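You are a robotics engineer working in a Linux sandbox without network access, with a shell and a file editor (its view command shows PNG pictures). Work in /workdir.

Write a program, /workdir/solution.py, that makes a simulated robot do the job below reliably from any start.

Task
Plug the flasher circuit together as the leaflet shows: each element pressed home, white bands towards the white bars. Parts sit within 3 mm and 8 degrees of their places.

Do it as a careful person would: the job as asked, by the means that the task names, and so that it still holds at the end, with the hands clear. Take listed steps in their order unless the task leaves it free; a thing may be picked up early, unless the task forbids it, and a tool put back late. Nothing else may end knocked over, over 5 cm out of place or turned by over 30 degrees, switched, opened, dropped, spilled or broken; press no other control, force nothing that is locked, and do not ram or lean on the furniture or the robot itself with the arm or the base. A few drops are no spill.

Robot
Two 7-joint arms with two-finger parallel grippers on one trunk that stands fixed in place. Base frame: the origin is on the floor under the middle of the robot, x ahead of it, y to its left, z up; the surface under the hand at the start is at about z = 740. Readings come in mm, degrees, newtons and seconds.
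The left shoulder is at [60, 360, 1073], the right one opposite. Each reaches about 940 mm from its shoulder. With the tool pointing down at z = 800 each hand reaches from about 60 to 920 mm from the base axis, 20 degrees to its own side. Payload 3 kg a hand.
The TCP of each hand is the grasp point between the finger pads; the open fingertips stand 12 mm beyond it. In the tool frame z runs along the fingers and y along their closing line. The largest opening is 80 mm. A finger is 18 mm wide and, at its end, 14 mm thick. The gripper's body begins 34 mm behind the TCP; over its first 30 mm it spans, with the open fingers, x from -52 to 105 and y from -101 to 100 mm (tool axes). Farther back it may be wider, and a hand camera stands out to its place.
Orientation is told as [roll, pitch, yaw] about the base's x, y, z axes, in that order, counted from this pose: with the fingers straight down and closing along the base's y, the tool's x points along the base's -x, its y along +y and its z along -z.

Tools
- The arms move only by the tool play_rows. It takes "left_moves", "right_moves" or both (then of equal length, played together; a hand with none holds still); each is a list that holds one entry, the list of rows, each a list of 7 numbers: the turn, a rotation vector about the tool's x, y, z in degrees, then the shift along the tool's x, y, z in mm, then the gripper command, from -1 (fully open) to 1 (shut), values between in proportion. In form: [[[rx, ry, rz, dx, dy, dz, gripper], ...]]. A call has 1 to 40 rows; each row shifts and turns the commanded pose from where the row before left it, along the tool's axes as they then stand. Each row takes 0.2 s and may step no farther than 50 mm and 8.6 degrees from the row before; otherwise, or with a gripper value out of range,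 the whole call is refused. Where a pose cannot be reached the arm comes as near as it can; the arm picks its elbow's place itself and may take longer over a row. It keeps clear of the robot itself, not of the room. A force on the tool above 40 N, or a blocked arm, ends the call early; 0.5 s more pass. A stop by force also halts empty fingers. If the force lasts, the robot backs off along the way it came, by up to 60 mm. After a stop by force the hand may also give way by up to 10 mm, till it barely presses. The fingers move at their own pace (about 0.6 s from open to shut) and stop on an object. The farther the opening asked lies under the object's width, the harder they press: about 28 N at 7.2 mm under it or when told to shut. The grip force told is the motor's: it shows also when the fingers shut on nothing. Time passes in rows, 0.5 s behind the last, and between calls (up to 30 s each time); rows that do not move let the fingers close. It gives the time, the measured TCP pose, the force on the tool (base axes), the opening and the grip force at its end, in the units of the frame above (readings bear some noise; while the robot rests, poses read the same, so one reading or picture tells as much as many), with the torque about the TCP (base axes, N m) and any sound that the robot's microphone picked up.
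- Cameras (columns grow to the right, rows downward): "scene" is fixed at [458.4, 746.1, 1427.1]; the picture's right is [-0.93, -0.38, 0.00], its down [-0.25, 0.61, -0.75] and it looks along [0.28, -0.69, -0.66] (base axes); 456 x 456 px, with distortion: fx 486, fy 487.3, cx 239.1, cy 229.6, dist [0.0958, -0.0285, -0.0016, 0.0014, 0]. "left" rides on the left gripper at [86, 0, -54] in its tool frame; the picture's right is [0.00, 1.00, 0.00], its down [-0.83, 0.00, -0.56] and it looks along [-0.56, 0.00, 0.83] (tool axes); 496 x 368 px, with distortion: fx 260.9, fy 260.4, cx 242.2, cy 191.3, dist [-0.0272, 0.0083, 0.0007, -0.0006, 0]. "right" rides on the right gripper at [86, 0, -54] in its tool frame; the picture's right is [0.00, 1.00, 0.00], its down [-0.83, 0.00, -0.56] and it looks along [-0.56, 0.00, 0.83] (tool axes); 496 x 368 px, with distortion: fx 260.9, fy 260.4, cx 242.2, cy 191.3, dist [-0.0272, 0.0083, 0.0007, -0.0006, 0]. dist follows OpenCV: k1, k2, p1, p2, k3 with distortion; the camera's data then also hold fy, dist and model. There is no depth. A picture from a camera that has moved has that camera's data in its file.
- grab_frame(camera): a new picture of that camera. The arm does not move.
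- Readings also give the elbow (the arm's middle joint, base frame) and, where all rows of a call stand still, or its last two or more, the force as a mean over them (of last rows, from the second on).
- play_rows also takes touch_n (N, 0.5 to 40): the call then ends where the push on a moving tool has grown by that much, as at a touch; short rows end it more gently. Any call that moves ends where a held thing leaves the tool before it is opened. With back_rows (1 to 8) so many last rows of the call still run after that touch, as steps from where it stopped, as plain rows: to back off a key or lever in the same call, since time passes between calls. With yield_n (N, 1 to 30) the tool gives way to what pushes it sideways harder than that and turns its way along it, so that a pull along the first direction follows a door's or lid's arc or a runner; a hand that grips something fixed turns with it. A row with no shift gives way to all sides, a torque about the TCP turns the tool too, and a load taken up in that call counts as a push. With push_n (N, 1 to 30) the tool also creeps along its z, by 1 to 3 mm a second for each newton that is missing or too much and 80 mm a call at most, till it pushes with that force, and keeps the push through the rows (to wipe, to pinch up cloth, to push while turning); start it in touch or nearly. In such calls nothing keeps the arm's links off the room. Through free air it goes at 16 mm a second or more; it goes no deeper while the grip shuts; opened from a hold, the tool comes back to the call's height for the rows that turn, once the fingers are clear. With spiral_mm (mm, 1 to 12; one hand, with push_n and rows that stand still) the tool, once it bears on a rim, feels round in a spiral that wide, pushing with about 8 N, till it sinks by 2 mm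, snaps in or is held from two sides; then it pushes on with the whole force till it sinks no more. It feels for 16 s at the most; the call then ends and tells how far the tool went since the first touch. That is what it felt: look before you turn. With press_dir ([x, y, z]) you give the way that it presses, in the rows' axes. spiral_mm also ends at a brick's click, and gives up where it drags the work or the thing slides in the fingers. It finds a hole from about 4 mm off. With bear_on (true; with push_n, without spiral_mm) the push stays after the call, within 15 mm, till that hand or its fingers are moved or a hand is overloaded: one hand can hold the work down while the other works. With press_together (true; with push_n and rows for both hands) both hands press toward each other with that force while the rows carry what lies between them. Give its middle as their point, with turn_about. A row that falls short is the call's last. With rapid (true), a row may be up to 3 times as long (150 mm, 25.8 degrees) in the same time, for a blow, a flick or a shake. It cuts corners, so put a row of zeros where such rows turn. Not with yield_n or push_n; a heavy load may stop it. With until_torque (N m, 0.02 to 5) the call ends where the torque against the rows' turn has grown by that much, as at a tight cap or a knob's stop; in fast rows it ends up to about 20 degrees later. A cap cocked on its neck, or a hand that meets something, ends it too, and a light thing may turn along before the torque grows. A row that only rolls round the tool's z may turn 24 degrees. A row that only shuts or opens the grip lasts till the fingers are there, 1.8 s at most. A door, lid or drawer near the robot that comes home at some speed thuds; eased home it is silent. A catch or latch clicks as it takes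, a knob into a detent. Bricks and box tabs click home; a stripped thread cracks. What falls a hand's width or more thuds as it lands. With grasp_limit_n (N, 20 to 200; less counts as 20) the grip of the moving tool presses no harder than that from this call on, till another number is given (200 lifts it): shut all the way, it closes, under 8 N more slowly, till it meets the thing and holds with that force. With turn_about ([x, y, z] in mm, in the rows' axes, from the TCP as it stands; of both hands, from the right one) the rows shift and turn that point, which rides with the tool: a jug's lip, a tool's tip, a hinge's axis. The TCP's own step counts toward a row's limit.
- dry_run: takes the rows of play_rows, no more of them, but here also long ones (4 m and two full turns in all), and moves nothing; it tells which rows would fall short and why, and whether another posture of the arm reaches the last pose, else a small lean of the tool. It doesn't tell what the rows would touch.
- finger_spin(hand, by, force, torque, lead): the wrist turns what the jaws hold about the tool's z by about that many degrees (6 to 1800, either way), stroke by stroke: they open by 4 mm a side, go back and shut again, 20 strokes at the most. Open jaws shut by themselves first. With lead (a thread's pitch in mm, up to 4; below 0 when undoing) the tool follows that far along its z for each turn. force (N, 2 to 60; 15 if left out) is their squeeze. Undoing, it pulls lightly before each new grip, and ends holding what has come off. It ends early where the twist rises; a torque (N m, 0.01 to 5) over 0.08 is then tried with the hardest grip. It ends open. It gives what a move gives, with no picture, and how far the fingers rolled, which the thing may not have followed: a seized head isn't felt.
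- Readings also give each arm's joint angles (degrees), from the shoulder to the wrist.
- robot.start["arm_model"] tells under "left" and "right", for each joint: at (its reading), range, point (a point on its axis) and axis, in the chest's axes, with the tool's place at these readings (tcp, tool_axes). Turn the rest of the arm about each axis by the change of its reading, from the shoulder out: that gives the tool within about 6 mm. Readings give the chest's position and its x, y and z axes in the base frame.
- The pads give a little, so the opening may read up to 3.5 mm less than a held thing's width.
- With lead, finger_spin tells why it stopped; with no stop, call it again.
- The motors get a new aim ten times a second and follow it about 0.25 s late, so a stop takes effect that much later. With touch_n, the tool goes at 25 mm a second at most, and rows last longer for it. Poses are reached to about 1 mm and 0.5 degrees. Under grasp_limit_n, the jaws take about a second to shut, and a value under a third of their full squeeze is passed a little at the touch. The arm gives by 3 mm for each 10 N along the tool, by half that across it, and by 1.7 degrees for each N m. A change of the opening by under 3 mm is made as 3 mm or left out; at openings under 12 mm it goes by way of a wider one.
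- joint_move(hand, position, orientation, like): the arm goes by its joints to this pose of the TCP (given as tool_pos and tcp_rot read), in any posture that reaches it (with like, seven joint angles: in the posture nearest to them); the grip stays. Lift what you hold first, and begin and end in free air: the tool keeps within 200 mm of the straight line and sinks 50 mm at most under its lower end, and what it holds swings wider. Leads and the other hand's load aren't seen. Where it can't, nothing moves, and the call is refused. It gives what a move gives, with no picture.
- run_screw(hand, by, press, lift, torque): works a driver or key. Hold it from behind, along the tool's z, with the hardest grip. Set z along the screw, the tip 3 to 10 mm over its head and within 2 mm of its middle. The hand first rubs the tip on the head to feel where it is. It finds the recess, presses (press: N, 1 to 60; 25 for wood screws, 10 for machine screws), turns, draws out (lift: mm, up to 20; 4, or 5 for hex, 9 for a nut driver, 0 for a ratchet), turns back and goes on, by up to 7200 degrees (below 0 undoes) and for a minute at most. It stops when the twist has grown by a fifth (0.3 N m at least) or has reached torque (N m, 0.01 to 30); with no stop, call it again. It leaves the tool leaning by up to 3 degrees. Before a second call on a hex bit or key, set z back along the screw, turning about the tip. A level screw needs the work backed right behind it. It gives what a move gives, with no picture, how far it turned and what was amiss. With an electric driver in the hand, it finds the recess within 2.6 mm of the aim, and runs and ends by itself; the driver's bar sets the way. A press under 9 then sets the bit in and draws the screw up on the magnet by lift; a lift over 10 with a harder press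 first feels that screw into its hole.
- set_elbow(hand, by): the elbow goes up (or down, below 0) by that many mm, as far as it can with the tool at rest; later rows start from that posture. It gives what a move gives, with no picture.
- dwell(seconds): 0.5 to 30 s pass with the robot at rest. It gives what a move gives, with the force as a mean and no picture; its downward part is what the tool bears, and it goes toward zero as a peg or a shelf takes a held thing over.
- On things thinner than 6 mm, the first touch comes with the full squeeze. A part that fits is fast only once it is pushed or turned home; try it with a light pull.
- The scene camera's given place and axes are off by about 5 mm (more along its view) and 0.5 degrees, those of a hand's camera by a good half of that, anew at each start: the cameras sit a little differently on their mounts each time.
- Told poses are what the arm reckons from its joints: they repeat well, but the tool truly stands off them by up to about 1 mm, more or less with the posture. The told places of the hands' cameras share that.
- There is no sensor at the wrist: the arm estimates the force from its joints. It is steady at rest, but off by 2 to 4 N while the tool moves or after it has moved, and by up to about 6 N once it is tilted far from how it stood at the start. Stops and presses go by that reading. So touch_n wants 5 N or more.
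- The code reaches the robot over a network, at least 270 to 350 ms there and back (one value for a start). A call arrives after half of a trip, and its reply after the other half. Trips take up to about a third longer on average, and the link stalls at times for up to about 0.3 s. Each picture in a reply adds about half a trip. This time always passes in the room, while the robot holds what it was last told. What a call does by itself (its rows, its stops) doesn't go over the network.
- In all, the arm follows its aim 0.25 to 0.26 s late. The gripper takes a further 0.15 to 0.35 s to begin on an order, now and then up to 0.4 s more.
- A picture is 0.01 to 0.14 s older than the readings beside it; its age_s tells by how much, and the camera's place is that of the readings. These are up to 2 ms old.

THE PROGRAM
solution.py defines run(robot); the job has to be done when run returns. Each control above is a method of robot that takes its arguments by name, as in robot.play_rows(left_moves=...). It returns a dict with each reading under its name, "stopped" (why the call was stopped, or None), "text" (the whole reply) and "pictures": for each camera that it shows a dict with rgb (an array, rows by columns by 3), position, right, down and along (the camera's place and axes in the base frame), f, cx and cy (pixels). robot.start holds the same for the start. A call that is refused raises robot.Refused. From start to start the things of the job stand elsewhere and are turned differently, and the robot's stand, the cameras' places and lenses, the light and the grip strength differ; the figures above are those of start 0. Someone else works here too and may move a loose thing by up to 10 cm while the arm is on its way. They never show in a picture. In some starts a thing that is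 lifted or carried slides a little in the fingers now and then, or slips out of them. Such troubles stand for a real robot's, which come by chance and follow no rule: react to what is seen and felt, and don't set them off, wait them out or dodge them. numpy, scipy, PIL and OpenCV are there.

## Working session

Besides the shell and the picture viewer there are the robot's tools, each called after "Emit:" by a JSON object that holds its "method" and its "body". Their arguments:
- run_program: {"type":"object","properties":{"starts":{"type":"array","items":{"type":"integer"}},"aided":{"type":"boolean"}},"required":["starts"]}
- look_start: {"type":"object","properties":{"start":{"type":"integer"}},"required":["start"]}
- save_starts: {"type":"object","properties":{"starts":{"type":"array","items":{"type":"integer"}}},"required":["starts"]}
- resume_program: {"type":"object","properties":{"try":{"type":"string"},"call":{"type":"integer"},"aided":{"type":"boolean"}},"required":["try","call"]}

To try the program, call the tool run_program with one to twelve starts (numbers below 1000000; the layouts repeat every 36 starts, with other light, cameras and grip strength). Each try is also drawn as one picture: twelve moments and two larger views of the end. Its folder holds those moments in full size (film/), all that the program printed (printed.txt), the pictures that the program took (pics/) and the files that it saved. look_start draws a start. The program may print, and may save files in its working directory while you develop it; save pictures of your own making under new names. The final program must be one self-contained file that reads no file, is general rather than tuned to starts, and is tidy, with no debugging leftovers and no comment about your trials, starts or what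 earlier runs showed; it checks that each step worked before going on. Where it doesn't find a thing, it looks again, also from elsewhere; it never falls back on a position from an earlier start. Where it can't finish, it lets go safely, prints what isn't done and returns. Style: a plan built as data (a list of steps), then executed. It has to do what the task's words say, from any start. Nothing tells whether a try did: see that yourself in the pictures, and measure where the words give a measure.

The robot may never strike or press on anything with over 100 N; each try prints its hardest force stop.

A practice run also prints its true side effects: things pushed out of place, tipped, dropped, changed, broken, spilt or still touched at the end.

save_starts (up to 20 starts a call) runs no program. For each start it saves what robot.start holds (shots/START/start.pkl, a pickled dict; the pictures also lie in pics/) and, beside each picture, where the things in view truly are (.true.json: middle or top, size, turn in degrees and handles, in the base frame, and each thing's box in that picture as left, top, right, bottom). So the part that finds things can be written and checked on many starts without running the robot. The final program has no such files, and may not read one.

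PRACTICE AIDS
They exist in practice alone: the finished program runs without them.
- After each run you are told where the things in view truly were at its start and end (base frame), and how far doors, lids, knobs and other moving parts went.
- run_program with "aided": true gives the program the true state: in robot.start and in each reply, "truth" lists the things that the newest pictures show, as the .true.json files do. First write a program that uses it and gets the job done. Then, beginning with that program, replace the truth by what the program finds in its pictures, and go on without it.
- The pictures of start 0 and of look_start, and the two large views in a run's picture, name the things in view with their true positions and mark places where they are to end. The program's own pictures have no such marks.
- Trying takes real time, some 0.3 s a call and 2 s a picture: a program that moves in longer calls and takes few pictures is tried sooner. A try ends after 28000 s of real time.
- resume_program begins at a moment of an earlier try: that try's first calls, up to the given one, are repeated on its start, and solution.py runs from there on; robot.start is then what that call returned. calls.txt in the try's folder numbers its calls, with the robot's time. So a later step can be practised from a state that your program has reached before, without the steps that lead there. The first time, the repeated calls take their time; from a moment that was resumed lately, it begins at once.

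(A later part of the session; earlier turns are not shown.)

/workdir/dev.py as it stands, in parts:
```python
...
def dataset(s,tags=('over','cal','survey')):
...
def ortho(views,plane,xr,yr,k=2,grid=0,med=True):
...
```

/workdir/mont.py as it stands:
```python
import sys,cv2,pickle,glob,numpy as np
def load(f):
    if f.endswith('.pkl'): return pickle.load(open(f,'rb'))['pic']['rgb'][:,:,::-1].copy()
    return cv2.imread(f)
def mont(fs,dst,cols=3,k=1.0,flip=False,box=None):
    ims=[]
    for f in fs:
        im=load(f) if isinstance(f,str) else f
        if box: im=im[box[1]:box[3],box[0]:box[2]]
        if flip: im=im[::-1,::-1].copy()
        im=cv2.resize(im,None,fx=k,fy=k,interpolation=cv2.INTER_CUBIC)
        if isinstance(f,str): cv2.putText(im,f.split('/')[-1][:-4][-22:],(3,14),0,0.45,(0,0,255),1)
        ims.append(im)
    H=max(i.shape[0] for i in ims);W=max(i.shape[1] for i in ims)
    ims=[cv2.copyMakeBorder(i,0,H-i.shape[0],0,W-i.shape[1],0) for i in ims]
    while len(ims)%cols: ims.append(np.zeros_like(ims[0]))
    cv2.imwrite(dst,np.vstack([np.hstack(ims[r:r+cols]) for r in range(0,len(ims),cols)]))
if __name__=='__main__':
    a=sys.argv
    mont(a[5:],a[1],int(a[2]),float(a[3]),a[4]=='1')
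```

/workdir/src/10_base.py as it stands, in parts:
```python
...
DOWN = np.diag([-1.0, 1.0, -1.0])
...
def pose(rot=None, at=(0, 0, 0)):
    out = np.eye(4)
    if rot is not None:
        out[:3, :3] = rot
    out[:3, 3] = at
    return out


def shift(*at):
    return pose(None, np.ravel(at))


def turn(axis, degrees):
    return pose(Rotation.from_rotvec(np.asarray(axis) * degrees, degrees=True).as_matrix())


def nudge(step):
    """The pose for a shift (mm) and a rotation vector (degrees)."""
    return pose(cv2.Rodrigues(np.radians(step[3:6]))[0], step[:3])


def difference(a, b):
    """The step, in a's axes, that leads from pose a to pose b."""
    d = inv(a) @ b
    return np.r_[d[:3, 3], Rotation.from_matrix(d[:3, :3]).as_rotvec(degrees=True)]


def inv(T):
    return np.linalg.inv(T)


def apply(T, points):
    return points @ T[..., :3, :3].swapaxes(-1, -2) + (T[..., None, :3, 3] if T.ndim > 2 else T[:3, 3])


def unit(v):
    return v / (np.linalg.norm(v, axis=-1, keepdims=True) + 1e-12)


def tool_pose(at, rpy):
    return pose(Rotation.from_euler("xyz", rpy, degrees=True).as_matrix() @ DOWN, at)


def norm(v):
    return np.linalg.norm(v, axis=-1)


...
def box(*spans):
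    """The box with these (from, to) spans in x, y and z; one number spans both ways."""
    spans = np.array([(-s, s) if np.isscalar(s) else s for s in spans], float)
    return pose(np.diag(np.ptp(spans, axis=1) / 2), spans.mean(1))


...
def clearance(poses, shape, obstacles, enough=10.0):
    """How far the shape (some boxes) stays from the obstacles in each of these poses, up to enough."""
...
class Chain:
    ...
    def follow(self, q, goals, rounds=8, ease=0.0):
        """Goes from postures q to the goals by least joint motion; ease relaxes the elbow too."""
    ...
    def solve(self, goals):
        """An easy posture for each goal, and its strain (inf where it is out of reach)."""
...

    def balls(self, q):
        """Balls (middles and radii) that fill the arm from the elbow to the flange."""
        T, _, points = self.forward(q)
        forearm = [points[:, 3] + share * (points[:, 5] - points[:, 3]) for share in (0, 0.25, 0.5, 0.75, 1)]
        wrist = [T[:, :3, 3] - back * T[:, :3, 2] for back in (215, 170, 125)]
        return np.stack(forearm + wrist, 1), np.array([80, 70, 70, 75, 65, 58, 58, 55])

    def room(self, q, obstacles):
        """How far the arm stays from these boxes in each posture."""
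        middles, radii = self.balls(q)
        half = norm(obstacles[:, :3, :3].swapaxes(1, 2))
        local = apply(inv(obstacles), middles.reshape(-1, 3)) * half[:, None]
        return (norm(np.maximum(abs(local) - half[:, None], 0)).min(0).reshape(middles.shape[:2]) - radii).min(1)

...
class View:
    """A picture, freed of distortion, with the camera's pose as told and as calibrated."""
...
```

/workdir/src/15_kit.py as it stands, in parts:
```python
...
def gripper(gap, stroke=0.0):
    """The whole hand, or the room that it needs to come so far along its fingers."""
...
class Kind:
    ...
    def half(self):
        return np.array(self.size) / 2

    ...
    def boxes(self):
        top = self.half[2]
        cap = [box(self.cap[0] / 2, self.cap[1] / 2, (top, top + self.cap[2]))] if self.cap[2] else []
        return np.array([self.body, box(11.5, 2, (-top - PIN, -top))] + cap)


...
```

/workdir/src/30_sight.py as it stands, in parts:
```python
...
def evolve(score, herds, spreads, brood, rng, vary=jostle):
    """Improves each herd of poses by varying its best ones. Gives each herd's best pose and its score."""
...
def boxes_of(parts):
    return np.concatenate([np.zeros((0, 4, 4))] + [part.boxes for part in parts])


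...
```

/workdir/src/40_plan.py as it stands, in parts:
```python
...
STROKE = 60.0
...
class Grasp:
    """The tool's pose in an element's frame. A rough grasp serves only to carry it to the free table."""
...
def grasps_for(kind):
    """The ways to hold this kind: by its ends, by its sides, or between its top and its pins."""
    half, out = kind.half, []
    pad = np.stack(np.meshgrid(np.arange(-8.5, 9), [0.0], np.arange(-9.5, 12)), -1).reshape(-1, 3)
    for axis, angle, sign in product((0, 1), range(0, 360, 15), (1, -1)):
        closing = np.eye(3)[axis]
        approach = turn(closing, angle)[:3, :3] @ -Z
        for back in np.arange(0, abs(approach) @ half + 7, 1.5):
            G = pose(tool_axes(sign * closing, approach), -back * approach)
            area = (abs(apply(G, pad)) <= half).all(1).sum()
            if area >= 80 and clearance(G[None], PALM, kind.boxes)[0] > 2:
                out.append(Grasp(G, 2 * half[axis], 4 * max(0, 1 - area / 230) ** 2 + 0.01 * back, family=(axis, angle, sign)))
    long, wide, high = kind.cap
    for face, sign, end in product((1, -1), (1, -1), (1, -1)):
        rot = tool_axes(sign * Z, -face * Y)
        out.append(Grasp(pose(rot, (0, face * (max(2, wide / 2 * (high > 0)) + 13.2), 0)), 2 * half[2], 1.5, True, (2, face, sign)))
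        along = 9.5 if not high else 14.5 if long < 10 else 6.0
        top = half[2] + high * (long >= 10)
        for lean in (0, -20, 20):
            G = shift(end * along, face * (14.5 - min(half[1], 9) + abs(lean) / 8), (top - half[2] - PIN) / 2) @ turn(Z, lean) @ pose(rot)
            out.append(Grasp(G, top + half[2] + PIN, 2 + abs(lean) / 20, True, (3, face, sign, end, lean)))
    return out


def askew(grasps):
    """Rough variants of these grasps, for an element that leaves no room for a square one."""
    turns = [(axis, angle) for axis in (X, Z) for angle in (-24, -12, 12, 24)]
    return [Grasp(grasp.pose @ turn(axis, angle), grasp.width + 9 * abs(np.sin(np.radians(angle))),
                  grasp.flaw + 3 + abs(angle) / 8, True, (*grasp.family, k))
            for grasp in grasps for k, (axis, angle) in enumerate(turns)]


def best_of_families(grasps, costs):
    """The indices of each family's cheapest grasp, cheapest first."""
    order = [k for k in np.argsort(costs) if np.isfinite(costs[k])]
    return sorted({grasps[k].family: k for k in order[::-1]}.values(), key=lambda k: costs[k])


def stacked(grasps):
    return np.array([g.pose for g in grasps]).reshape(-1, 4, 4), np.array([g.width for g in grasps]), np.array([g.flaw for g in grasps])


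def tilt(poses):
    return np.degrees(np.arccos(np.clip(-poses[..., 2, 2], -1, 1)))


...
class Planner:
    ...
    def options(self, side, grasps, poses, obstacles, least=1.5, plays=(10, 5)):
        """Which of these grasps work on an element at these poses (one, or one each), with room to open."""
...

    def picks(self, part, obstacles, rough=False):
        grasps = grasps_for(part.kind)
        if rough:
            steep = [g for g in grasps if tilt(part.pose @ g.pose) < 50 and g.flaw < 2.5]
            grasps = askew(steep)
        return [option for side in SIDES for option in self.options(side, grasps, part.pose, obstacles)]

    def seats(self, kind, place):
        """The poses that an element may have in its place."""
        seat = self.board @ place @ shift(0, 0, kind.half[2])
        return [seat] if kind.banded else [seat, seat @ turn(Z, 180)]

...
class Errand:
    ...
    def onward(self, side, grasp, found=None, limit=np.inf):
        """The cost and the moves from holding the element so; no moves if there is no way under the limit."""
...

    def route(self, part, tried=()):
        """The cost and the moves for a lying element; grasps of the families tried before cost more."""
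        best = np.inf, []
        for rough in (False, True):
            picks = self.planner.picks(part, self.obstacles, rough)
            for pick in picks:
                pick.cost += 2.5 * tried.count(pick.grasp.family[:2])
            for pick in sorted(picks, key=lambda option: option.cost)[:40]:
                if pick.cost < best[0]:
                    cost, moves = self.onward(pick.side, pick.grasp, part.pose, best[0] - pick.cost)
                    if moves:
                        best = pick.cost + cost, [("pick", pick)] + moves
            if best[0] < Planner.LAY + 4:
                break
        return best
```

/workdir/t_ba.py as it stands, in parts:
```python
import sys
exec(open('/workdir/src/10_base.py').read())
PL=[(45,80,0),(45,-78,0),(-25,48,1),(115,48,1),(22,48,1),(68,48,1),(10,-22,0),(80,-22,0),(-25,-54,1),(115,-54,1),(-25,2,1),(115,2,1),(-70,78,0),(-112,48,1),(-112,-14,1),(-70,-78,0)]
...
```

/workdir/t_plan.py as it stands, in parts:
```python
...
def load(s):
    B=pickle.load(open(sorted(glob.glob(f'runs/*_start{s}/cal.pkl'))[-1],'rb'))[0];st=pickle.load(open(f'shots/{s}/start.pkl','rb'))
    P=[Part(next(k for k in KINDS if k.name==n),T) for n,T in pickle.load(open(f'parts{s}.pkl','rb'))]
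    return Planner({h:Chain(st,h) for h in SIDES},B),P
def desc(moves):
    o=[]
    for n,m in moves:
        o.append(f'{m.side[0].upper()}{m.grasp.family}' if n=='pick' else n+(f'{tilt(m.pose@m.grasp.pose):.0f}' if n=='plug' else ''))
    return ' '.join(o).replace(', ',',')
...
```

View /workdir/v/a.png

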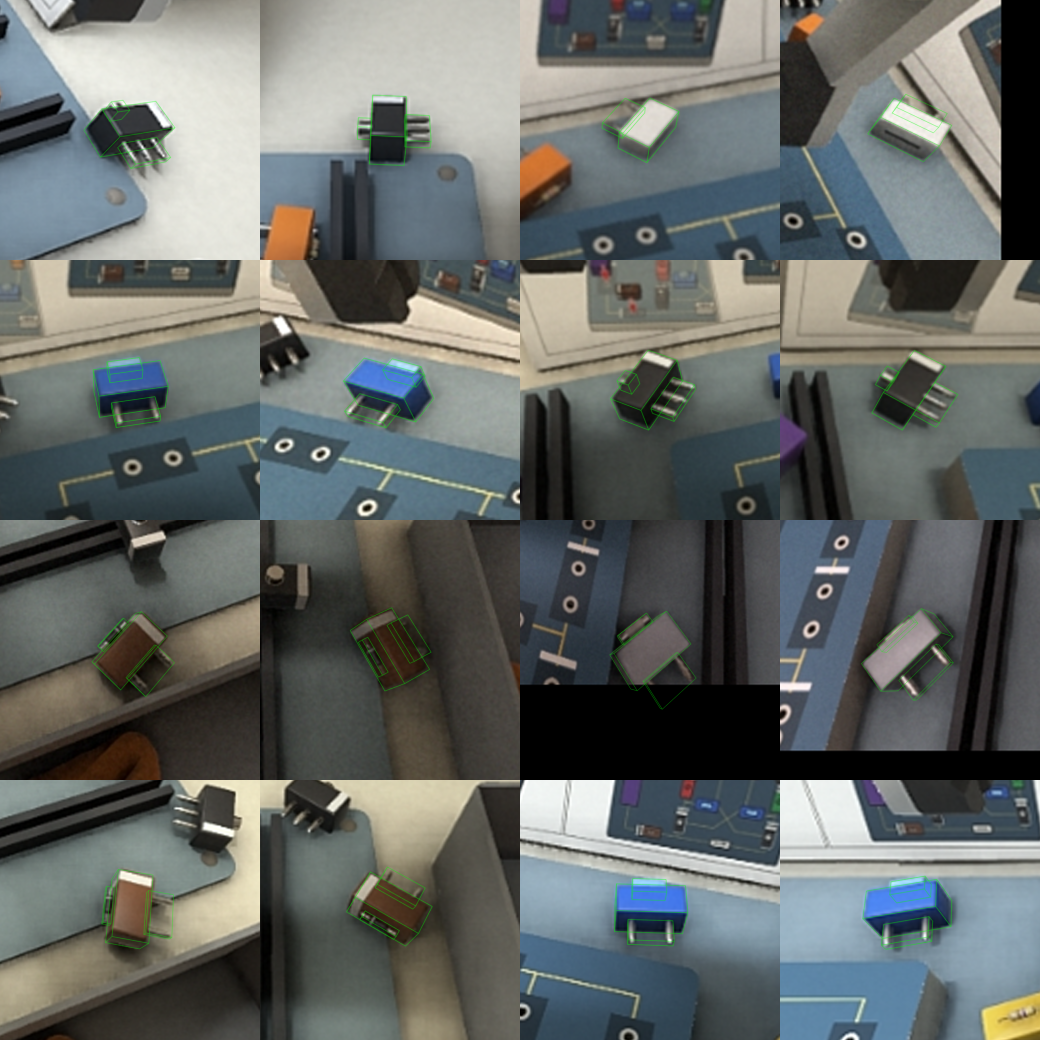

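```bash
cd /workdir; export OMP_NUM_THREADS=1; cat > t_why.py <<'E'
from t_plan import *
for a in sys.argv[1:]:
    s,x,y=map(int,a.split(','));pl,P=load(s);B=pl.board
    p=min(P,key=lambda p:norm(apply(inv(B),p.at)[:2]-[x,y]));ob=boxes_of(o for o in P if o is not p)
    print(a,p.kind.name)
    gs=grasps_for(p.kind);gs=gs+askew([g for g in gs if tilt(p.pose@g.pose)<62]);G,W,F=stacked(gs);T=p.pose@G
    ok=tilt(T)<70;idx=np.flatnonzero(ok)
    c=np.minimum(clearance(T[idx],gripper(W[idx]+5),pl.fixed[:2]),clearance(T[idx],gripper(W[idx]+5,STROKE),np.r_[pl.fixed[2:],ob]))
    print('  best clearance',np.sort(c)[-3:],(c>1.5).sum(),(c>0).sum())
    idx=idx[c>0.5]
    for h in SIDES:
        ch=pl.chains[h];q,st=ch.solve(T[idx]);r=np.isfinite(st)
        if not len(idx): continue
        f1=ch.follow(q,T[idx]@shift(0,0,-STROKE))[1];f2=ch.follow(q,shift(0,0,STROKE)@T[idx])[1];room=ch.room(q,pl.fixed)
        print('  ',h,len(idx),'reach',r.sum(),'back',(r&f1).sum(),'up',(r&f1&f2).sum(),'room',(r&f1&f2&(room>8)).sum(),[ (gs[k].family,round(tilt(T[k]))) for k in idx[r][:4]])
print(np.degrees(ch.low),np.degrees(ch.high),ch.points,ch.tool[:3,3])
E
python t_why.py 13,181,-296 0,152,33 1,134,64 1,145,147 1,46,-345 15,-15,-161 25,93,-340 11,140,-111
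```

```text
13,181,-296 transistor
  best clearance [10. 10. 10.] 78 150
   left 131 reach 0 back 0 up 0 room 0 []
   right 131 reach 30 back 30 up 30 room 30 [((0, 75, 1, 1), 15), ((0, 75, 1, 1), 15), ((0, 75, 1, 1), 15), ((0, 75, 1, 1), 15)]
0,152,33 link
  best clearance [1.11 1.75 2.38] 2 4
   left 3 reach 0 back 0 up 0 room 0 []
   right 3 reach 0 back 0 up 0 room 0 []
1,134,64 capacitor
  best clearance [10. 10. 10.] 111 141
   left 132 reach 0 back 0 up 0 room 0 []
   right 132 reach 0 back 0 up 0 room 0 []
1,145,147 transistor
  best clearance [10. 10. 10.] 14 28
   left 19 reach 0 back 0 up 0 room 0 []
   right 19 reach 0 back 0 up 0 room 0 []
1,46,-345 diode
  best clearance [-0.45  0.17  0.17] 0 2
15,-15,-161 fuse
  best clearance [0.76 0.86 0.86] 0 30
   left 8 reach 0 back 0 up 0 room 0 []
   right 8 reach 8 back 8 up 8 room 8 [((0, 255, 1, 4), 14), ((0, 255, 1, 4), 14), ((0, 255, -1, 4), 14), ((0, 255, -1, 4), 14)]
25,93,-340 diode
  best clearance [1.1  3.08 3.93] 2 5
   left 4 reach 0 back 0 up 0 room 0 []
   right 4 reach 4 back 4 up 4 room 4 [((3, -1, 1, 1, 20, 4), 14), ((3, -1, 1, 1, 20, 5), 14), ((3, -1, 1, -1, 20, 4), 14), ((3, -1, -1, 1, 20, 5), 14)]
11,140,-111 capacitor
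  best clearance [10. 10. 10.] 90 121
   left 109 reach 12 back 12 up 12 room 12 [((0, 120, 1), 30), ((0, 120, 1), 30), ((0, 120, 1), 30), ((0, 120, 1), 30)]
   right 109 reach 11 back 11 up 11 room 11 [((0, 120, 1), 30), ((0, 120, 1), 30), ((0, 120, 1), 30), ((0, 120, 1), 30)]
[-164.  -99. -164.    6. -164.  -33. -209.] [164.  99. 164. 174. 164. 179. 119.] [[  60.14 -359.98 1072.9 ]
 [  60.14 -359.98 1072.9 ]
 [ 148.54 -340.74 1375.7 ]
 [ 224.03 -317.01 1352.1 ]
 [ 587.28 -203.37 1255.5 ]
 [ 587.28 -203.37 1255.5 ]
 [ 671.07 -176.63 1148.4 ]] [ 670.97 -176.73 1048.4 ]
```

```bash
cd /workdir; python - <<'E'
import json,glob,collections
c=collections.Counter()
for f in glob.glob('shots/*/pics/*.true.json'):
    d=json.load(open(f))
    d=d if isinstance(d,list) else d.get('things',d)
    for t in d: c[t['name']]+=1
print(c)
print(d[0])
E
ls runs/011_start4 runs/009_start2; tail -30 runs/009_start2/calls.txt | cut -c1-200; cut -c1-330 runs/009_start2/printed.txt | tail -30
```

```text
Counter({'small resistor element': 216, 'large resistor element': 216, 'capacitor element': 216, 'transistor element': 216, 'link plug': 216, 'supply block': 108, 'fuse element': 108, 'key element': 108, 'diode element': 108, 'green lamp element': 108, 'red lamp element': 105, 'orange club t-shirt': 3})
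{'name': 'supply block', 'centre': [860.0, 364.0, 754.0], 'size': [28.0, 54.0, 33.0], 'yaw': -125.0, 'tilt': 90, 'foot_top_z': [740.0, 768.0], 'box': [290, 272, 319, 291]}
runs/009_start2:
calls.txt
film
film.png
pics
printed.txt
solution.py

runs/011_start4:
cal.pkl
calls.txt
data.pkl
film
film.png
pics
printed.txt
solution.py
1 4.3 s joint_move
2 5.4 s play_rows
3 6.4 s play_rows
4 9.5 s joint_move
5 10.6 s play_rows
6 11.6 s play_rows
7 12.7 s play_rows
8 16.1 s joint_move
9 21.1 s joint_move
10 22.7 s play_rows
11 24.4 s play_rows
12 26.4 s play_rows
13 26.8 s dry_run
14 29.4 s play_rows
15 32.4 s play_rows
16 34.9 s joint_move
17 36.0 s joint_move
go r [847.3, -184.8, 899.6] [0.0, 0.0, 0.0] F [0.1, -1.1, 2.7] T [0.29, 0.09, -0.02] gap 80.0 0.1 t 24.4 None [('right hand out of reach, approached as far as the arm can', 'row 3 (row 3: the arm is stretched; short by 27.0 mm and 0.0 degrees)')] wall 29.7
    [14.5, 72.1, -6.8, 28.1, 6.6, 80.0, 11.3]
e: 0.1
right_joint angles: [14.5, 72.1, -6.8, 28.1, 6.6, 80.0, 11.3]
right_elbow: [377.9, -288.0, 1091.9]
right hand out of reach, approached as far as the arm can: row 3 (row 3: the arm is stretched; short by 27.0 mm and 0.0 degrees)
right joints allow a turn about the tool's z of: [110.0, -220.0]
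chest position: [-0.0, -0.0, 1073.1]
chest axes: [[1.0, 0.0, 0.0], [0.0, 1.0, 0.0], [0.0, 0.0, 1.0]]
go r [746.9, -185.1, 899.7] [0.0, -0.1, -0.1] F [1.7, 0.4, 1.6] T [0.0, 0.13, -0.06] gap 80.0 0.1 t 26.4 None [] wall 31.9
    [18.2, 38.9, -4.8, 87.5, 3.7, 53.7, 12.3]
-0.1, -0.1]
right_wrist_force: [1.7, 0.4, 1.6]
right_ft_torque: [0.0, 0.13, -0.06]
right_finger_gap: 80.0
right_grasp_force: 0.1
right_joint angles: [18.2, 38.9, -4.8, 87.5, 3.7, 53.7, 12.3]
right_elbow: [311.0, -285.0, 1267.0]
right joints allow a turn about the tool's z of: [120.0, -240.0]
chest position: [-0.1, -0.0, 1073.1]
chest axes: [[1.0, -0.0001, 0.0], [0.0001, 1.0, 0.0], [0.0, 0.0, 1.0]]
right hand would fall short: row 6, 7, 8 (row 6: the arm is stretched; short by 13.0 mm and 0.0 degrees; no clear posture reaches the last pose from here)
go r [601.4, -199.3, 930.1] [0.3, 0.2, 100.0] F [1.1, -0.8, 0.2] T [0.17, 0.1, -0.03] gap 80.0 0.1 t 29.4 None [] wall 35.7
    [4.0, 14.0, 12.8, 123.1, -4.7, 43.7, -80.2]
go r [600.8, -200.5, 930.3] [-0.1, 0.0, -49.9] F [2.2, -0.4, 1.1] T [0.22, 0.25, -0.05] gap 80.0 0.1 t 32.4 None [] wall 38.3
    [19.9, 13.4, -3.5, 123.5, 1.1, 43.1, 65.6]
jm l [599.9, 99.9, 930.1] [-0.2, 0.1, -90.1] F [0.3, -0.5, -0.7] T [0.2, -0.12, 0.12] gap 80.0 0.1 t 34.9 None [] wall 41.4
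    [-23.9, 29.9, 53.4, 114.1, -30.7, 51.4, -44.2]
jm l [600.7, 99.9, 899.5] [-0.3, 0.0, -89.9] F [0.6, -0.1, -0.3] T [0.0, -0.09, 0.17] gap 80.0 0.0 t 36.0 None [] wall 42.8
    [-20.5, 32.1, 49.1, 114.5, -32.5, 48.3, -43.1]
```

```bash
cd /workdir; python - <<'E'
import json,glob,pickle,numpy as np
rows=[]
for s in range(36):
    st=pickle.load(open(f'shots/{s}/start.pkl','rb'))
    T=[]
    for f in glob.glob(f'shots/{s}/pics/*.true.json'):
        for t in json.load(open(f)):
            if not any(t['name']==o['name'] and t['centre']==o['centre'] for o in T): T.append(t)
    cp=np.array(st['chest position'])
    far=[]
    for t in T:
        c=np.array(t['centre']);d=min(np.linalg.norm(c-cp-[60,y,0]) for y in(360,-360))
        if d>895: far.append(f"{t['name'][:6]} {c[:2]} {d:.0f} yaw{t['yaw']:.0f} t{t['tilt']}")
    print(s,len(T),cp.round(),'minx',min(t['centre'][0] for t in T),far)
E
```

```text
Traceback (most recent call last):
  File "<stdin>", line 8, in <module>
  File "<stdin>", line 8, in <genexpr>
TypeError: string indices must be integers, not 'str'
```

```bash
cd /workdir; python - <<'E'
import json,glob,pickle,numpy as np
rows=[]
for s in range(36):
    st=pickle.load(open(f'shots/{s}/start.pkl','rb'))
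    T=[]
    for f in glob.glob(f'shots/{s}/pics/*.true.json'):
        d=json.load(open(f));d=d if isinstance(d,list) else d['things']
        for t in d:
            if not any(t['name']==o['name'] and t['centre']==o['centre'] for o in T): T.append(t)
    cp=np.array(st['chest position'])
    far=[]
    for t in T:
        c=np.array(t['centre']);d=min(np.linalg.norm(c-cp-[60,y,0]) for y in(360,-360))
        if d>895: far.append(f"{t['name'][:6]} {c[:2]} {d:.0f} yaw{t['yaw']:.0f} t{t['tilt']}")
    print(s,len(T),cp.round(),'minx',min(t['centre'][0] for t in T),far)
E
```

```text
0 16 [   0.    0. 1073.] minx 533.0 ['link p [858. 112.] 895 yaw-49 t90']
1 16 [   0.    0. 1073.] minx 584.0 ['capaci [882.  40.] 938 yaw85 t90', 'transi [893. 120.] 923 yaw-144 t90']
2 16 [  -0.   -0. 1073.] minx 359.0 []
3 16 [   0.   -0. 1073.] minx 454.0 []
4 16 [   0.    0. 1073.] minx 450.0 []
5 16 [   0.   -0. 1073.] minx 542.0 []
6 16 [   0.   -0. 1073.] minx 420.0 []
7 16 [   0.   -0. 1073.] minx 410.0 []
8 16 [   0.    0. 1073.] minx 445.0 []
9 16 [  -0.    0. 1073.] minx 428.0 []
10 16 [   0.    0. 1073.] minx 472.0 []
11 16 [   0.    0. 1073.] minx 467.0 ['capaci [838.  14.] 909 yaw102 t90']
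12 16 [   0.   -0. 1073.] minx 420.0 ['transi [843. -52.] 899 yaw-160 t90']
13 16 [  -0.   -0. 1073.] minx 457.0 []
14 16 [  -0.    0. 1073.] minx 436.0 []
15 16 [  -0.    0. 1073.] minx 451.0 []
16 16 [  -0.    0. 1073.] minx 444.0 []
17 16 [  -0.    0. 1073.] minx 399.0 []
18 16 [  -0.   -0. 1073.] minx 484.0 ['transi [833.  21.] 902 yaw114 t90']
19 16 [  -0.   -0. 1073.] minx 418.0 []
20 16 [   0.    0. 1073.] minx 477.0 ['fuse e [844.  52.] 900 yaw19 t90', 'small  [836. -21.] 905 yaw127 t90']
21 16 [  -0.   -0. 1073.] minx 391.0 []
22 16 [   0.   -0. 1073.] minx 445.0 []
23 16 [   0.   -0. 1073.] minx 487.0 ['green  [843. -14.] 913 yaw-45 t90']
24 16 [   0.    0. 1073.] minx 443.0 []
25 16 [  -0.    0. 1073.] minx 441.0 []
26 16 [  -0.    0. 1073.] minx 421.0 []
27 16 [   0.    0. 1073.] minx 363.0 []
28 16 [   0.    0. 1073.] minx 402.0 ['diode  [ 909. -228.] 918 yaw109 t90']
29 16 [   0.   -0. 1073.] minx 464.0 []
30 16 [   0.   -0. 1073.] minx 472.0 []
31 16 [  -0.   -0. 1073.] minx 564.0 ['small  [844.   4.] 918 yaw-142 t90']
32 16 [  -0.   -0. 1073.] minx 488.0 []
33 16 [  -0.    0. 1073.] minx 460.0 []
34 16 [   0.    0. 1073.] minx 483.0 []
35 16 [  -0.   -0. 1073.] minx 504.0 []
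```

```bash
cd /workdir; cut -c1-260 runs/008_start0/printed.txt | sed -n 1,200p | grep -v '^ ' | tail -48 | sed 's/T \[[^]]*\]//; s/wall.*//'
```

```text
go r [498.4, -197.8, 802.1] [-0.1, -25.1, 90.3] F [1.4, -1.3, 3.7]  gap 51.8 0.1 t 3.1 None [] 
go r [497.9, -176.8, 756.5] [0.1, -25.1, 90.0] F [2.7, -0.5, 2.6]  gap 51.8 0.1 t 5.2 None [] 
grip r [498.3, -176.7, 756.1] [0.1, -25.1, 90.0] F [2.5, 0.0, 1.8]  gap 35.5 28.0 t 7.2 None [] 
go r [498.5, -177.1, 796.2] [0.2, -25.1, 90.0] F [1.3, -0.1, 1.4]  gap 35.5 27.7 t 8.9 None [] 
go r [479.9, 0.3, 930.3] [-0.1, -56.9, 90.0] F [5.0, -1.6, 1.8]  gap 35.5 27.5 t 11.0 None [] 
HB [480.          10.14396654 927.73065145] [-5.80000000e+01  0.00000000e+00 -6.36110936e-15]
go l [480.3, 69.0, 964.8] [-58.0, 0.0, -0.1] F [-1.4, -3.3, -1.3]  gap 32.0 0.1 t 14.1 None [] 
{'stopped': None, 'text': 'every row is in reach', 'every row is in reach': '', 'pictures': {}}
go l [480.3, 26.2, 938.3] [-58.0, 0.1, -0.2] F [-0.7, -0.9, -1.1]  gap 32.0 0.0 t 17.2 None [] 
go l [480.0, 9.6, 927.8] [-58.0, 0.1, -0.2] F [0.2, -2.2, -1.1]  gap 32.0 0.1 t 19.2 None [] 
A r [479.6, -0.0, 929.8] [-0.1, -56.9, 90.0] F [4.1, -0.7, 3.6]  gap 35.5 27.9 t 19.2 None [] 
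grip l [480.1, 9.7, 928.0] [-58.1, 0.0, -0.2] F [-0.2, -2.9, -0.4]  gap 17.6 27.3 t 22.6 None [] 
A r [479.4, 0.3, 929.5] [0.0, -56.9, 90.0] F [4.3, 0.4, 2.2]  gap 35.5 28.5 t 22.6 None [] 
grip r [479.4, 0.2, 929.5] [0.0, -56.9, 90.0] F [4.0, -0.3, 3.6]  gap 52.5 0.1 t 24.6 None [] 
B l [480.2, 9.9, 927.5] [-58.0, 0.1, -0.2] F [-0.1, -2.3, -1.7]  gap 17.3 28.1 t 24.6 None [] 
go r [480.4, -50.1, 962.7] [0.0, -56.8, 89.9] F [2.6, -0.7, 1.4]  gap 52.5 0.0 t 26.4 None [] 
[{'name': 'red lamp element', 'centre': [480.0, 6.0, 925.0], 'size': [18.0, 36.0, 41.0], 'yaw': -91.0, 'tilt': 58, 'foot_top_z': [906.0, 943.0]}]
[[ 1.00000000e+00  1.24080403e-16 -3.39013615e-18  4.80000000e+02]
```

```bash
cd /workdir; cut -c1-300 runs/006_start0/printed.txt | grep -v '^ ' | tail -32 | sed 's/T \[[^]]*\]//; s/wall.*//'; ls runs/006_start0 runs/007_start0 runs/008_start0
```

```text
down [751.2, -40.2, 796.6] [0.0, 0.0, 0.0] F [-4.2, -1.8, 16.9]  gap 17.3 27.9 t 43.7 None [] 
down [751.3, -40.1, 796.6] [0.0, 0.0, 0.0] F [-5.0, -2.2, 18.7]  gap 17.3 27.8 t 44.9 None [] 
down [752.1, -39.9, 796.7] [0.0, -0.1, 0.0] F [-5.1, -2.6, 21.1]  gap 17.3 27.2 t 46.0 None [] 
down [752.2, -39.9, 796.7] [0.0, -0.2, 0.0] F [-5.1, -2.7, 22.5]  gap 17.3 27.9 t 47.0 None [] 
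down [752.2, -39.8, 796.7] [0.0, -0.3, 0.0] F [-6.9, -3.6, 25.8]  gap 17.3 28.0 t 48.1 None [] 
down [752.5, -39.6, 796.7] [0.0, -0.3, 0.0] F [-7.7, -3.8, 27.5]  gap 17.3 28.0 t 49.3 None [] 
down [752.6, -39.6, 796.6] [0.1, -0.5, 0.0] F [-7.2, -3.8, 30.1]  gap 17.3 28.2 t 50.5 None [] 
down [753.0, -39.2, 795.9] [0.1, -0.6, -0.1] F [-8.0, -4.3, 31.2]  gap 17.3 27.9 t 51.5 None [] 
down [753.3, -39.1, 795.4] [0.1, -0.7, -0.1] F [-8.9, -5.0, 32.8]  gap 17.3 28.4 t 52.8 None [] 
time_s: 52.8
left_tool_pos: [469.8, 207.5, 1030.0]
left_tcp_rot: [0.0, -0.1, 0.0]
left_wrist_force: [0.0, -0.7, -0.1]
left_ft_torque: [0.03, -0.17, -0.04]
left_finger_gap: 80.0
left_grasp_force: 0.0
left_joint angles: [12.3, -16.1, 7.9, 142.6, 2.7, 53.3, 18.3]
left_elbow: [48.9, 351.3, 1399.1]
right_tool_pos: [753.3, -39.1, 795.4]
right_tcp_rot: [0.1, -0.7, -0.1]
right_wrist_force: [-8.9, -5.0, 32.8]
right_ft_torque: [-0.01, 0.06, 0.12]
right_finger_gap: 17.3
right_grasp_force: 28.4
right_joint angles: [21.8, 60.2, 4.7, 65.9, -5.3, 53.6, 27.3]
right_elbow: [350.0, -237.2, 1159.0]
right joints allow a turn about the tool's z of: [100.0, -250.0]
chest position: [-0.9, -0.0, 1073.1]
chest axes: [[1.0, 0.0, 0.001], [0.0, 1.0, 0.0001], [-0.001, -0.0001, 1.0]]
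open [754.3, -38.5, 795.1] [0.1, -0.7, -0.1] F [1.1, 1.1, 1.9]  gap 44.5 0.1 t 55.8 None [('left_mean force', [-0.48, -0.62, -0.59]), ('right_mean force', [1.12, 1.03, 2.19])] 
move right [740. -40. 830.] [0. 0. 0.] err [ -3.7  -2.  -19.4] [-0.1  0.7  0. ] F [3.5, -0.6, 0.0] gap 44.5 t 57.2
[{'name': 'small resistor element', 'centre': [578.0, 382.0, 755.0], 'size': [18.0, 36.0, 35.0], 'yaw': -71.0, 'tilt': 90, 'foot_top_z': [746.0, 764.0]}, {'name': 'small resistor element', 'centre': [749.0, -45.0, 779.0], 'size': [18.0, 36.0, 35.0], 'yaw': 87.0, 'tilt': 90, 'foot_top_z': [770.0, 788
runs/006_start0:
calls.txt
film
film.png
pics
printed.txt
snap_001_grip.pkl
snap_002_lift.pkl
snap_003_above.pkl
snap_004_in.pkl
snap_005_after.pkl
solution.py

runs/007_start0:
calls.txt
film
film.png
pics
printed.txt
snap_001_in.pkl
snap_002_after.pkl
solution.py

runs/008_start0:
calls.txt
film
film.png
pics
printed.txt
snap_001_pre.pkl
snap_002_grip.pkl
snap_003_hold.pkl
snap_004_see.pkl
snap_005_see.pkl
snap_006_see2.pkl
snap_007_at.pkl
snap_008_at.pkl
snap_009_scene.pkl
snap_010_both.pkl
snap_011_got.pkl
snap_012_got.pkl
solution.py
```

```bash
cd /workdir; cut -c1-420 runs/007_start0/printed.txt | grep -v '^ ' | grep -E '^(go|sp|down|grip|open|in|\[|[a-z]+ [rl] )' | tail -22 | sed 's/T \[[^]]*\]//; s/wall.*//'; python mont.py v/a.png 3 0.9 1 runs/006_start0/snap_002_lift.pkl runs/006_start0/snap_003_above.pkl runs/007_start0/snap_002_after.pkl runs/008_start0/snap_001_pre.pkl runs/008_start0/snap_003_hold.pkl runs/008_start0/snap_007_at.pkl
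```

```text
up r [747.9, -40.1, 799.3] [0.1, -0.2, 0.0] F [2.2, -0.4, 1.6]  gap 17.3 28.0 t 41.5 None [] 
pre r [749.3, -40.6, 799.4] [0.1, -0.2, 0.0] F [0.9, 0.1, 1.6]  gap 17.3 28.4 t 42.6 None [] 
up r [749.0, -40.6, 800.0] [0.1, -0.3, 0.0] F [2.3, 0.2, 0.9]  gap 17.3 27.9 t 45.4 None [] 
pre r [748.1, -39.4, 799.7] [0.1, -0.3, 0.0] F [2.6, -0.6, 1.1]  gap 17.3 28.0 t 46.5 None [] 
up r [748.4, -39.5, 799.2] [0.1, -0.3, 0.0] F [2.3, -0.1, 1.5]  gap 17.3 28.2 t 49.3 None [] 
pre r [749.3, -41.5, 798.9] [0.1, -0.3, 0.0] F [2.3, 0.1, 1.6]  gap 17.3 27.9 t 50.5 None [] 
up r [748.6, -41.3, 798.9] [0.1, -0.3, 0.0] F [1.9, 0.1, 1.6]  gap 17.3 28.0 t 53.2 None [] 
pre r [748.9, -38.8, 798.7] [0.1, -0.3, 0.0] F [2.2, 1.2, 1.4]  gap 17.3 27.7 t 54.4 None [] 
up r [748.8, -37.9, 798.4] [0.1, -0.3, 0.0] F [2.3, 0.0, 0.2]  gap 17.3 27.9 t 57.2 None [] 
pre r [749.0, -42.1, 799.5] [0.1, -0.3, 0.0] F [1.3, 1.5, 0.3]  gap 17.3 28.2 t 58.3 None [] 
up r [749.4, -42.1, 799.0] [0.1, -0.3, 0.0] F [1.3, -0.1, 1.3]  gap 17.3 27.8 t 61.2 None [] 
pre r [749.6, -40.7, 798.5] [0.1, -0.2, 0.0] F [1.1, -0.7, 1.8]  gap 17.3 28.0 t 62.3 None [] 
up r [750.1, -40.9, 798.0] [0.1, -0.2, 0.0] F [1.4, 0.6, 2.0]  gap 17.3 27.7 t 65.1 None [] 
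pre r [751.4, -40.2, 798.6] [0.1, -0.3, 0.0] F [1.3, -1.0, 1.1]  gap 17.3 27.5 t 66.2 None [] 
up r [750.9, -40.1, 798.6] [0.1, -0.3, 0.0] F [1.3, 0.7, 1.4]  gap 17.3 28.0 t 69.1 None [] 
go r [751.7, -41.3, 797.2] [0.1, -0.3, 0.0] F [1.4, -0.1, 1.2]  gap 17.3 28.1 t 70.2 None [] 
spiral r [748.6, -39.7, 783.6] [0.2, -0.2, -0.1] F [1.4, -0.5, 3.5]  gap 17.3 28.4 t 78.0 stopped in row 3 (right hand): it sank and bears again, or is held from two sides; the commanded pose is now the measured one [('heard', 'snap'), ('stopped in row 3 (right hand)', 'it sank and bears again, or is held from two sides; the commanded pose is now the measured one')] 
go r [748.6, -39.7, 783.6] [0.2, -0.3, -0.1] F [-3.6, -2.5, 12.6]  gap 17.3 27.8 t 80.0 None [] 
go r [748.6, -39.7, 783.6] [0.2, -0.2, -0.1] F [1.9, 0.2, 2.2]  gap 17.3 27.8 t 81.4 None [] 
grip r [748.6, -39.7, 783.6] [0.2, -0.2, -0.1] F [1.6, 0.2, 1.9]  gap 40.3 0.0 t 82.9 None [] 
go r [748.6, -39.5, 812.9] [0.2, -0.3, -0.1] F [0.9, 0.5, 1.9]  gap 40.3 0.1 t 84.2 None [] 
[{'name': 'small resistor element', 'centre': [578.0, 382.0, 755.0], 'size': [18.0, 36.0, 35.0], 'yaw': -71.0, 'tilt': 90, 'foot_top_z': [746.0, 764.0]}, {'name': 'small resistor element', 'centre': [748.0, -40.0, 775.0], 'size': [18.0, 36.0, 35.0], 'yaw': -90.0, 'tilt': 0, 'foot_top_z': [757.0, 792.0]}]
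```

View /workdir/v/a.png

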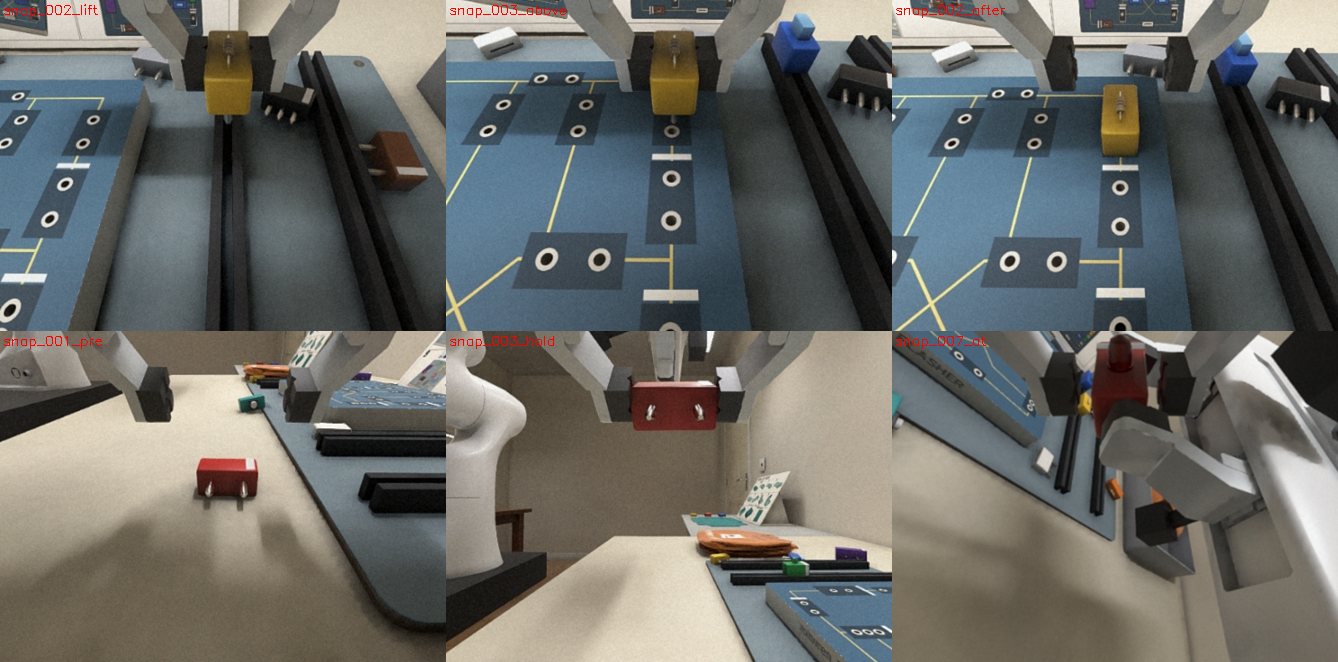

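```bash
cd /workdir; export OMP_NUM_THREADS=1; python - <<'E'
import re
s=open('src/40_plan.py').read()
a=s.index('    long, wide, high = kind.cap\n    for face');b=s.index('def best_of_families')
s=s[:a]+'''    return out


@cache
def skin(kind):
    """Points all over an element, and the area that each stands for."""
    pins = [box((x - 1.8, x + 1.8), 1.8, (-kind.half[2] - PIN, -kind.half[2])) for x in kind.pins]
    points, areas = [], []
    for shape in [kind.body, *pins, *kind.boxes[2:]]:
        size = 2 * np.diag(shape)[:3]
        grid = np.array(list(product(*[np.linspace(-1, 1, 2 + int(s / 3)) for s in size])))
        grid = grid[abs(grid).max(1) == 1]
        points.append(apply(shape, grid))
        areas.append(np.full(len(grid), 2 * size @ np.roll(size, 1) / len(grid)))
    return np.float32(np.vstack(points)), np.float32(np.concatenate(areas))


def pinches(kind, poses):
    """For any tool poses in an element's frame: how wide it is between the fingers, and how poorly they would hold it."""
    points, areas = skin(kind)
    x, y, z = np.moveaxis(apply(np.float32(inv(poses)), points), -1, 0)
    swept, padded = (abs(x) < 10.3) & (z < 13.3), (abs(x) < 8) & (z < 10.5) & (z > -10)
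    reaches, touches, flaws = [], [], 0
    for out in (y, -y):
        reaches.append(np.where(swept, out, -20).max(1))
        weight = padded * areas * np.exp(np.minimum(out - reaches[-1][:, None], 0) / 1.5)
        area = weight.sum(1) + 1
        touches.append(np.c_[(weight * x).sum(1), (weight * z).sum(1)] / area[:, None])
        flaws = flaws + 60 / area + np.clip(touches[-1][:, 1] - 5, 0, None) / 4
    slant = norm(touches[0] - touches[1]) / np.maximum(reaches[0] + reaches[1], 5)
    flaws = flaws + (slant / 0.25) ** 2 + ((reaches[0] - reaches[1]) / 8) ** 2 + np.clip(-26 - z.min(1), 0, None)
    return 2 * np.clip(np.maximum(*reaches), 3, 36), flaws


def repetition(poses, tried):
    """How much these grasps resemble the ones that have failed."""
    return sum(2.5 * np.exp(((poses[..., :3, :3] * failed[:3, :3]).sum((-1, -2)) - 3) / 0.15) for failed in tried)


'''+s[b:]
s=s.replace('"""The ways to hold this kind: by its ends, by its sides, or between its top and its pins."""','"""The firm ways to hold this kind: by its ends or by its sides."""')
a=s.index('    def picks(');b=s.index('    def seats')
s=s[:a]+'''    def picks(self, part, obstacles):
        return [option for side in SIDES for option in self.options(side, grasps_for(part.kind), part.pose, obstacles)]

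    def makeshifts(self, side, part, obstacles, tried):
        """Rough picks, found by trial, for an element that leaves no room for a firm one."""
        chain, solids, back = self.chains[side], np.r_[self.fixed, obstacles], inv(part.pose)
        if chain.overreach(pose(DOWN, part.at)[None])[0] > 110:
            return []

        def score(tools):
            widths, flaws = pinches(part.kind, back @ tools)
            room = clearance(tools, gripper(widths + 5, STROKE), solids, 5.0)
            return -(flaws + 2 * (1 - room / 5).clip(0, 1) ** 2 + 2 * (2 - room).clip(0) + (tilt(tools) / 50) ** 4
                     + 0.3 * chain.overreach(tools).clip(0) + repetition(back @ tools, tried))

        rng, herds, count = np.random.default_rng(len(tried)), 8, 1600
        yaws = (np.arange(count) // (count // herds) + rng.random(count)) * 360 / herds
        tools = np.tile(np.eye(4), (count, 1, 1))
        tools[:, :3, :3] = Rotation.from_euler("zxy", np.c_[yaws, rng.normal(0, 18, (count, 2))], degrees=True).as_matrix() @ DOWN
        tools[:, :3, 3] = part.at + rng.normal(0, 3, (count, 3)) + 6 * Z
        tools, _ = evolve(score, tools.reshape(herds, -1, 4, 4), zip(np.geomspace(4, 0.4, 14), np.geomspace(12, 1.2, 14)), 50, rng)
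        grasps = [Grasp(G, width, flaw, True, (k,)) for k, (G, width, flaw) in enumerate(zip(back @ tools, *pinches(part.kind, back @ tools))) if flaw < 12]
        return self.options(side, grasps, part.pose, obstacles, 0.6)

'''+s[b:]
a=s.index('    def route(')
s=s[:a]+'''    def route(self, part, tried=()):
        """The cost and the moves for a lying element; grasps like the ones tried before cost more."""
        best = np.inf, []
        for rough in (False, True):
            picks = ([pick for side in SIDES for pick in self.planner.makeshifts(side, part, self.obstacles, tried)] if rough
                     else self.planner.picks(part, self.obstacles))
            for pick in picks:
                pick.cost += repetition(pick.grasp.pose, tried)
            for pick in sorted(picks, key=lambda option: option.cost)[:40]:
                if pick.cost < best[0]:
                    cost, moves = self.onward(pick.side, pick.grasp, part.pose, best[0] - pick.cost)
                    if moves:
                        best = pick.cost + cost, [("pick", pick)] + moves
            if best[0] < Planner.LAY + 4:
                break
        return best
'''
open('src/40_plan.py','w').write(s)
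s=open('src/10_base.py').read()
s=s.replace('''    def balls(self, q):''','''    def overreach(self, tools):
        """By about how much the arm is too short for these tool poses, whatever its last joint's range."""
        upper, lower, link = norm(np.diff(self.points[[0, 3, 5, 6]], axis=0))
        behind = (self.tool[:3, 3] - self.points[5]) @ self.tool[:3, 2]
        beside = norm(np.cross(self.tool[:3, 3] - self.points[5], self.tool[:3, 2]))
        out = tools[:, :3, 3] - behind * tools[:, :3, 2] - self.points[0]
        return np.hypot((out * tools[:, :3, 2]).sum(1), norm(np.cross(out, tools[:, :3, 2])) - beside) - (upper + lower - 4)

    def balls(self, q):''').replace("upper, lower, link = norm(np.diff(self.points[[0, 3, 5, 6]], axis=0))","upper, lower = norm(np.diff(self.points[[0, 3, 5]], axis=0))")
open('src/10_base.py','w').write(s)
s=open('t_plan.py').read()
s=s.replace("f'{m.side[0].upper()}{m.grasp.family}' if n=='pick'","f'{m.side[0].upper()}'+(f'~{abs(m.grasp.pose[:3,1]).round(1)} f{m.grasp.flaw:.1f} t{tilt(m.pose@m.grasp.pose):.0f}' if m.grasp.rough else f'{m.grasp.family}') if n=='pick'")
open('t_plan.py','w').write(s)
E
python t_plan.py 0 1 11 13 & python t_plan.py 15 25 31 2; wait
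```

```text
0 27s {'pass-plug': 6, 'lay': 7, 'plug': 1, 'pass-pass-plug': 2} link[152.  33.] 11.5 L~[0.9 0.  0.3] f3.2 t27 lay | orange[ -56. -319.] 10.4 L~[0.9 0.  0.5] f2.4 t27 lay | capaci[ 31. 309.] 10.5 L~[0.1 0.  1. ] f2.6 t2 lay | transi[  93. -245.] 10.7 R~[0.2 0.  1. ] f2.6 t6 lay | transi[137. 160.] 12.2 L~[0.5 0.  0.9] f3.9 t10 lay
15 29s {'pass-plug': 8, 'lay': 6, 'plug': 2} link[174. 232.] 10.4 L~[0. 0. 1.] f2.3 t0 lay | capaci[-38. 310.] 9.1 L~[0.9 0.  0.3] f1.5 t0 lay | capaci[ 144. -139.] 10.3 R~[0. 0. 1.] f2.5 t1 lay | transi[ 92. 168.] 9.0 L~[0. 0. 1.] f1.5 t1 lay | red la[-136. -174.] 9.6 L~[0.8 0.  0.7] f2.0 t2 lay | fuse[ -15. -161.] 9.3 R~[0.9 0.  0.4] f1.6 t0 lay
25 20s {'lay': 5, 'pass-plug': 6, 'plug': 4, 'pass-pass-plug': 1} link[-135. -226.] 9.2 L~[1. 0. 0.] f1.3 t4 lay | link[ 11. 244.] 12.2 L~[0.9 0.  0.4] f2.5 t1 lay | transi[ 166. -306.] 8.8 R~[0.9 0.  0.4] f1.3 t5 lay | diode[  93. -340.] 10.9 R~[0.  0.1 1. ] f2.7 t26 lay
1 23s {'lay': 8, 'pass-plug': 5, 'plug': 2, 'pass-lay': 1} link[-18. 313.] 10.2 L~[1.  0.  0.1] f1.9 t2 lay | orange[ 44. 163.] 8.7 L~[1.  0.  0.1] f1.0 t4 lay | orange[ -26. -231.] 9.0 R~[0.9 0.  0.3] f1.5 t1 lay | capaci[-19. 247.] 10.0 L~[0. 0. 1.] f2.3 t0 lay | capaci[134.  64.] 12.2 L~[1.  0.1 0.1] f2.6 t33 lay | transi[145. 147.] 13.5 L~[0.8 0.  0.6] f3.3 t30 lay | diode[  46. -345.] 9.0 R~[0.9 0.  0.4] f1.4 t17 lay
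11 24s {'lay': 7, 'plug': 5, 'pass-pass-plug': 1, 'pass-plug': 3} link[-21. 311.] 11.9 L~[0.  0.1 1. ] f3.7 t6 lay | orange[  48. -353.] 9.4 R~[1.  0.1 0. ] f1.1 t17 lay | capaci[ 140. -111.] 9.5 L~[1.  0.  0.1] f0.9 t23 lay | transi[   7. -320.] 9.9 R~[0. 0. 1.] f2.1 t16 lay
31 25s {'lay': 9, 'pass-plug': 5, 'plug': 2} link[-129. -175.] 10.7 L~[0. 0. 1.] f2.8 t1 lay | yellow[147. -67.] 10.3 R~[0.9 0.  0.3] f1.6 t27 lay | orange[  27. -332.] 8.9 R~[1.  0.  0.3] f1.4 t7 lay | capaci[ 103. -171.] 11.0 R~[0.  0.1 1. ] f2.9 t20 lay | red la[-114. -308.] 10.7 R~[0.2 0.  1. ] f2.8 t3 lay | green [ 10. 163.] 8.7 L~[1.  0.  0.3] f1.3 t2 lay
2 17s {'pass-plug': 4, 'lay': 6, 'plug': 6} link[-285. -267.] 8.7 L~[1.  0.3 0. ] f1.3 t1 lay | yellow[  33. -169.] 9.3 R~[0.9 0.  0.4] f1.6 t12 lay | orange[ 108. -329.] 11.0 R~[0. 0. 1.] f3.0 t12 lay | transi[ -36. -317.] 9.7 R(0,60,-1) lay
13 21s {'lay': 8, 'pass-plug': 5, 'plug': 1, 'pass-pass-plug': 1} link[-101. -252.] 9.6 R~[1. 0. 0.] f1.8 t1 lay | orange[ 46. 238.] 8.8 L~[1.  0.  0.3] f1.3 t2 lay | capaci[  72. -164.] 10.3 R~[0.8 0.  0.6] f2.2 t3 lay | transi[ 181. -296.] 9.0 R~[1.  0.1 0. ] f0.9 t7 lay | transi[131. 171.] 9.5 L~[1.  0.  0.1] f1.2 t46 lay | fuse[   6. -168.] 10.9 R~[0.6 0.  0.8] f3.0 t0 lay | diode[  38. -245.] 9.8 R~[0.9 0.  0.5] f1.9 t16 lay
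```

```bash
cd /workdir; export OMP_NUM_THREADS=1; cat > t.py <<'E'
from dev import *
ims=[]
for s in (1,31,2,0):
    B,V,T,st=dataset(s);print(s,B[:3,3])
    sc=View(st['pictures']['scene'])
    ims.append(ortho([sc],B@shift(0,0,-30),(-650,100),(-500,500),0.55,50))
    ims.append(ortho(V,B@shift(0,0,-30),(-650,100),(-500,500),0.55,50))
mont(ims[:6],'v/a.png',2)
E
python t.py
```

```text
1 [750.22 -24.83 770.1 ]
31 [700.13  75.06 769.97]
2 [649.98 -24.82 769.68]
0 [699.99  75.09 770.23]
```

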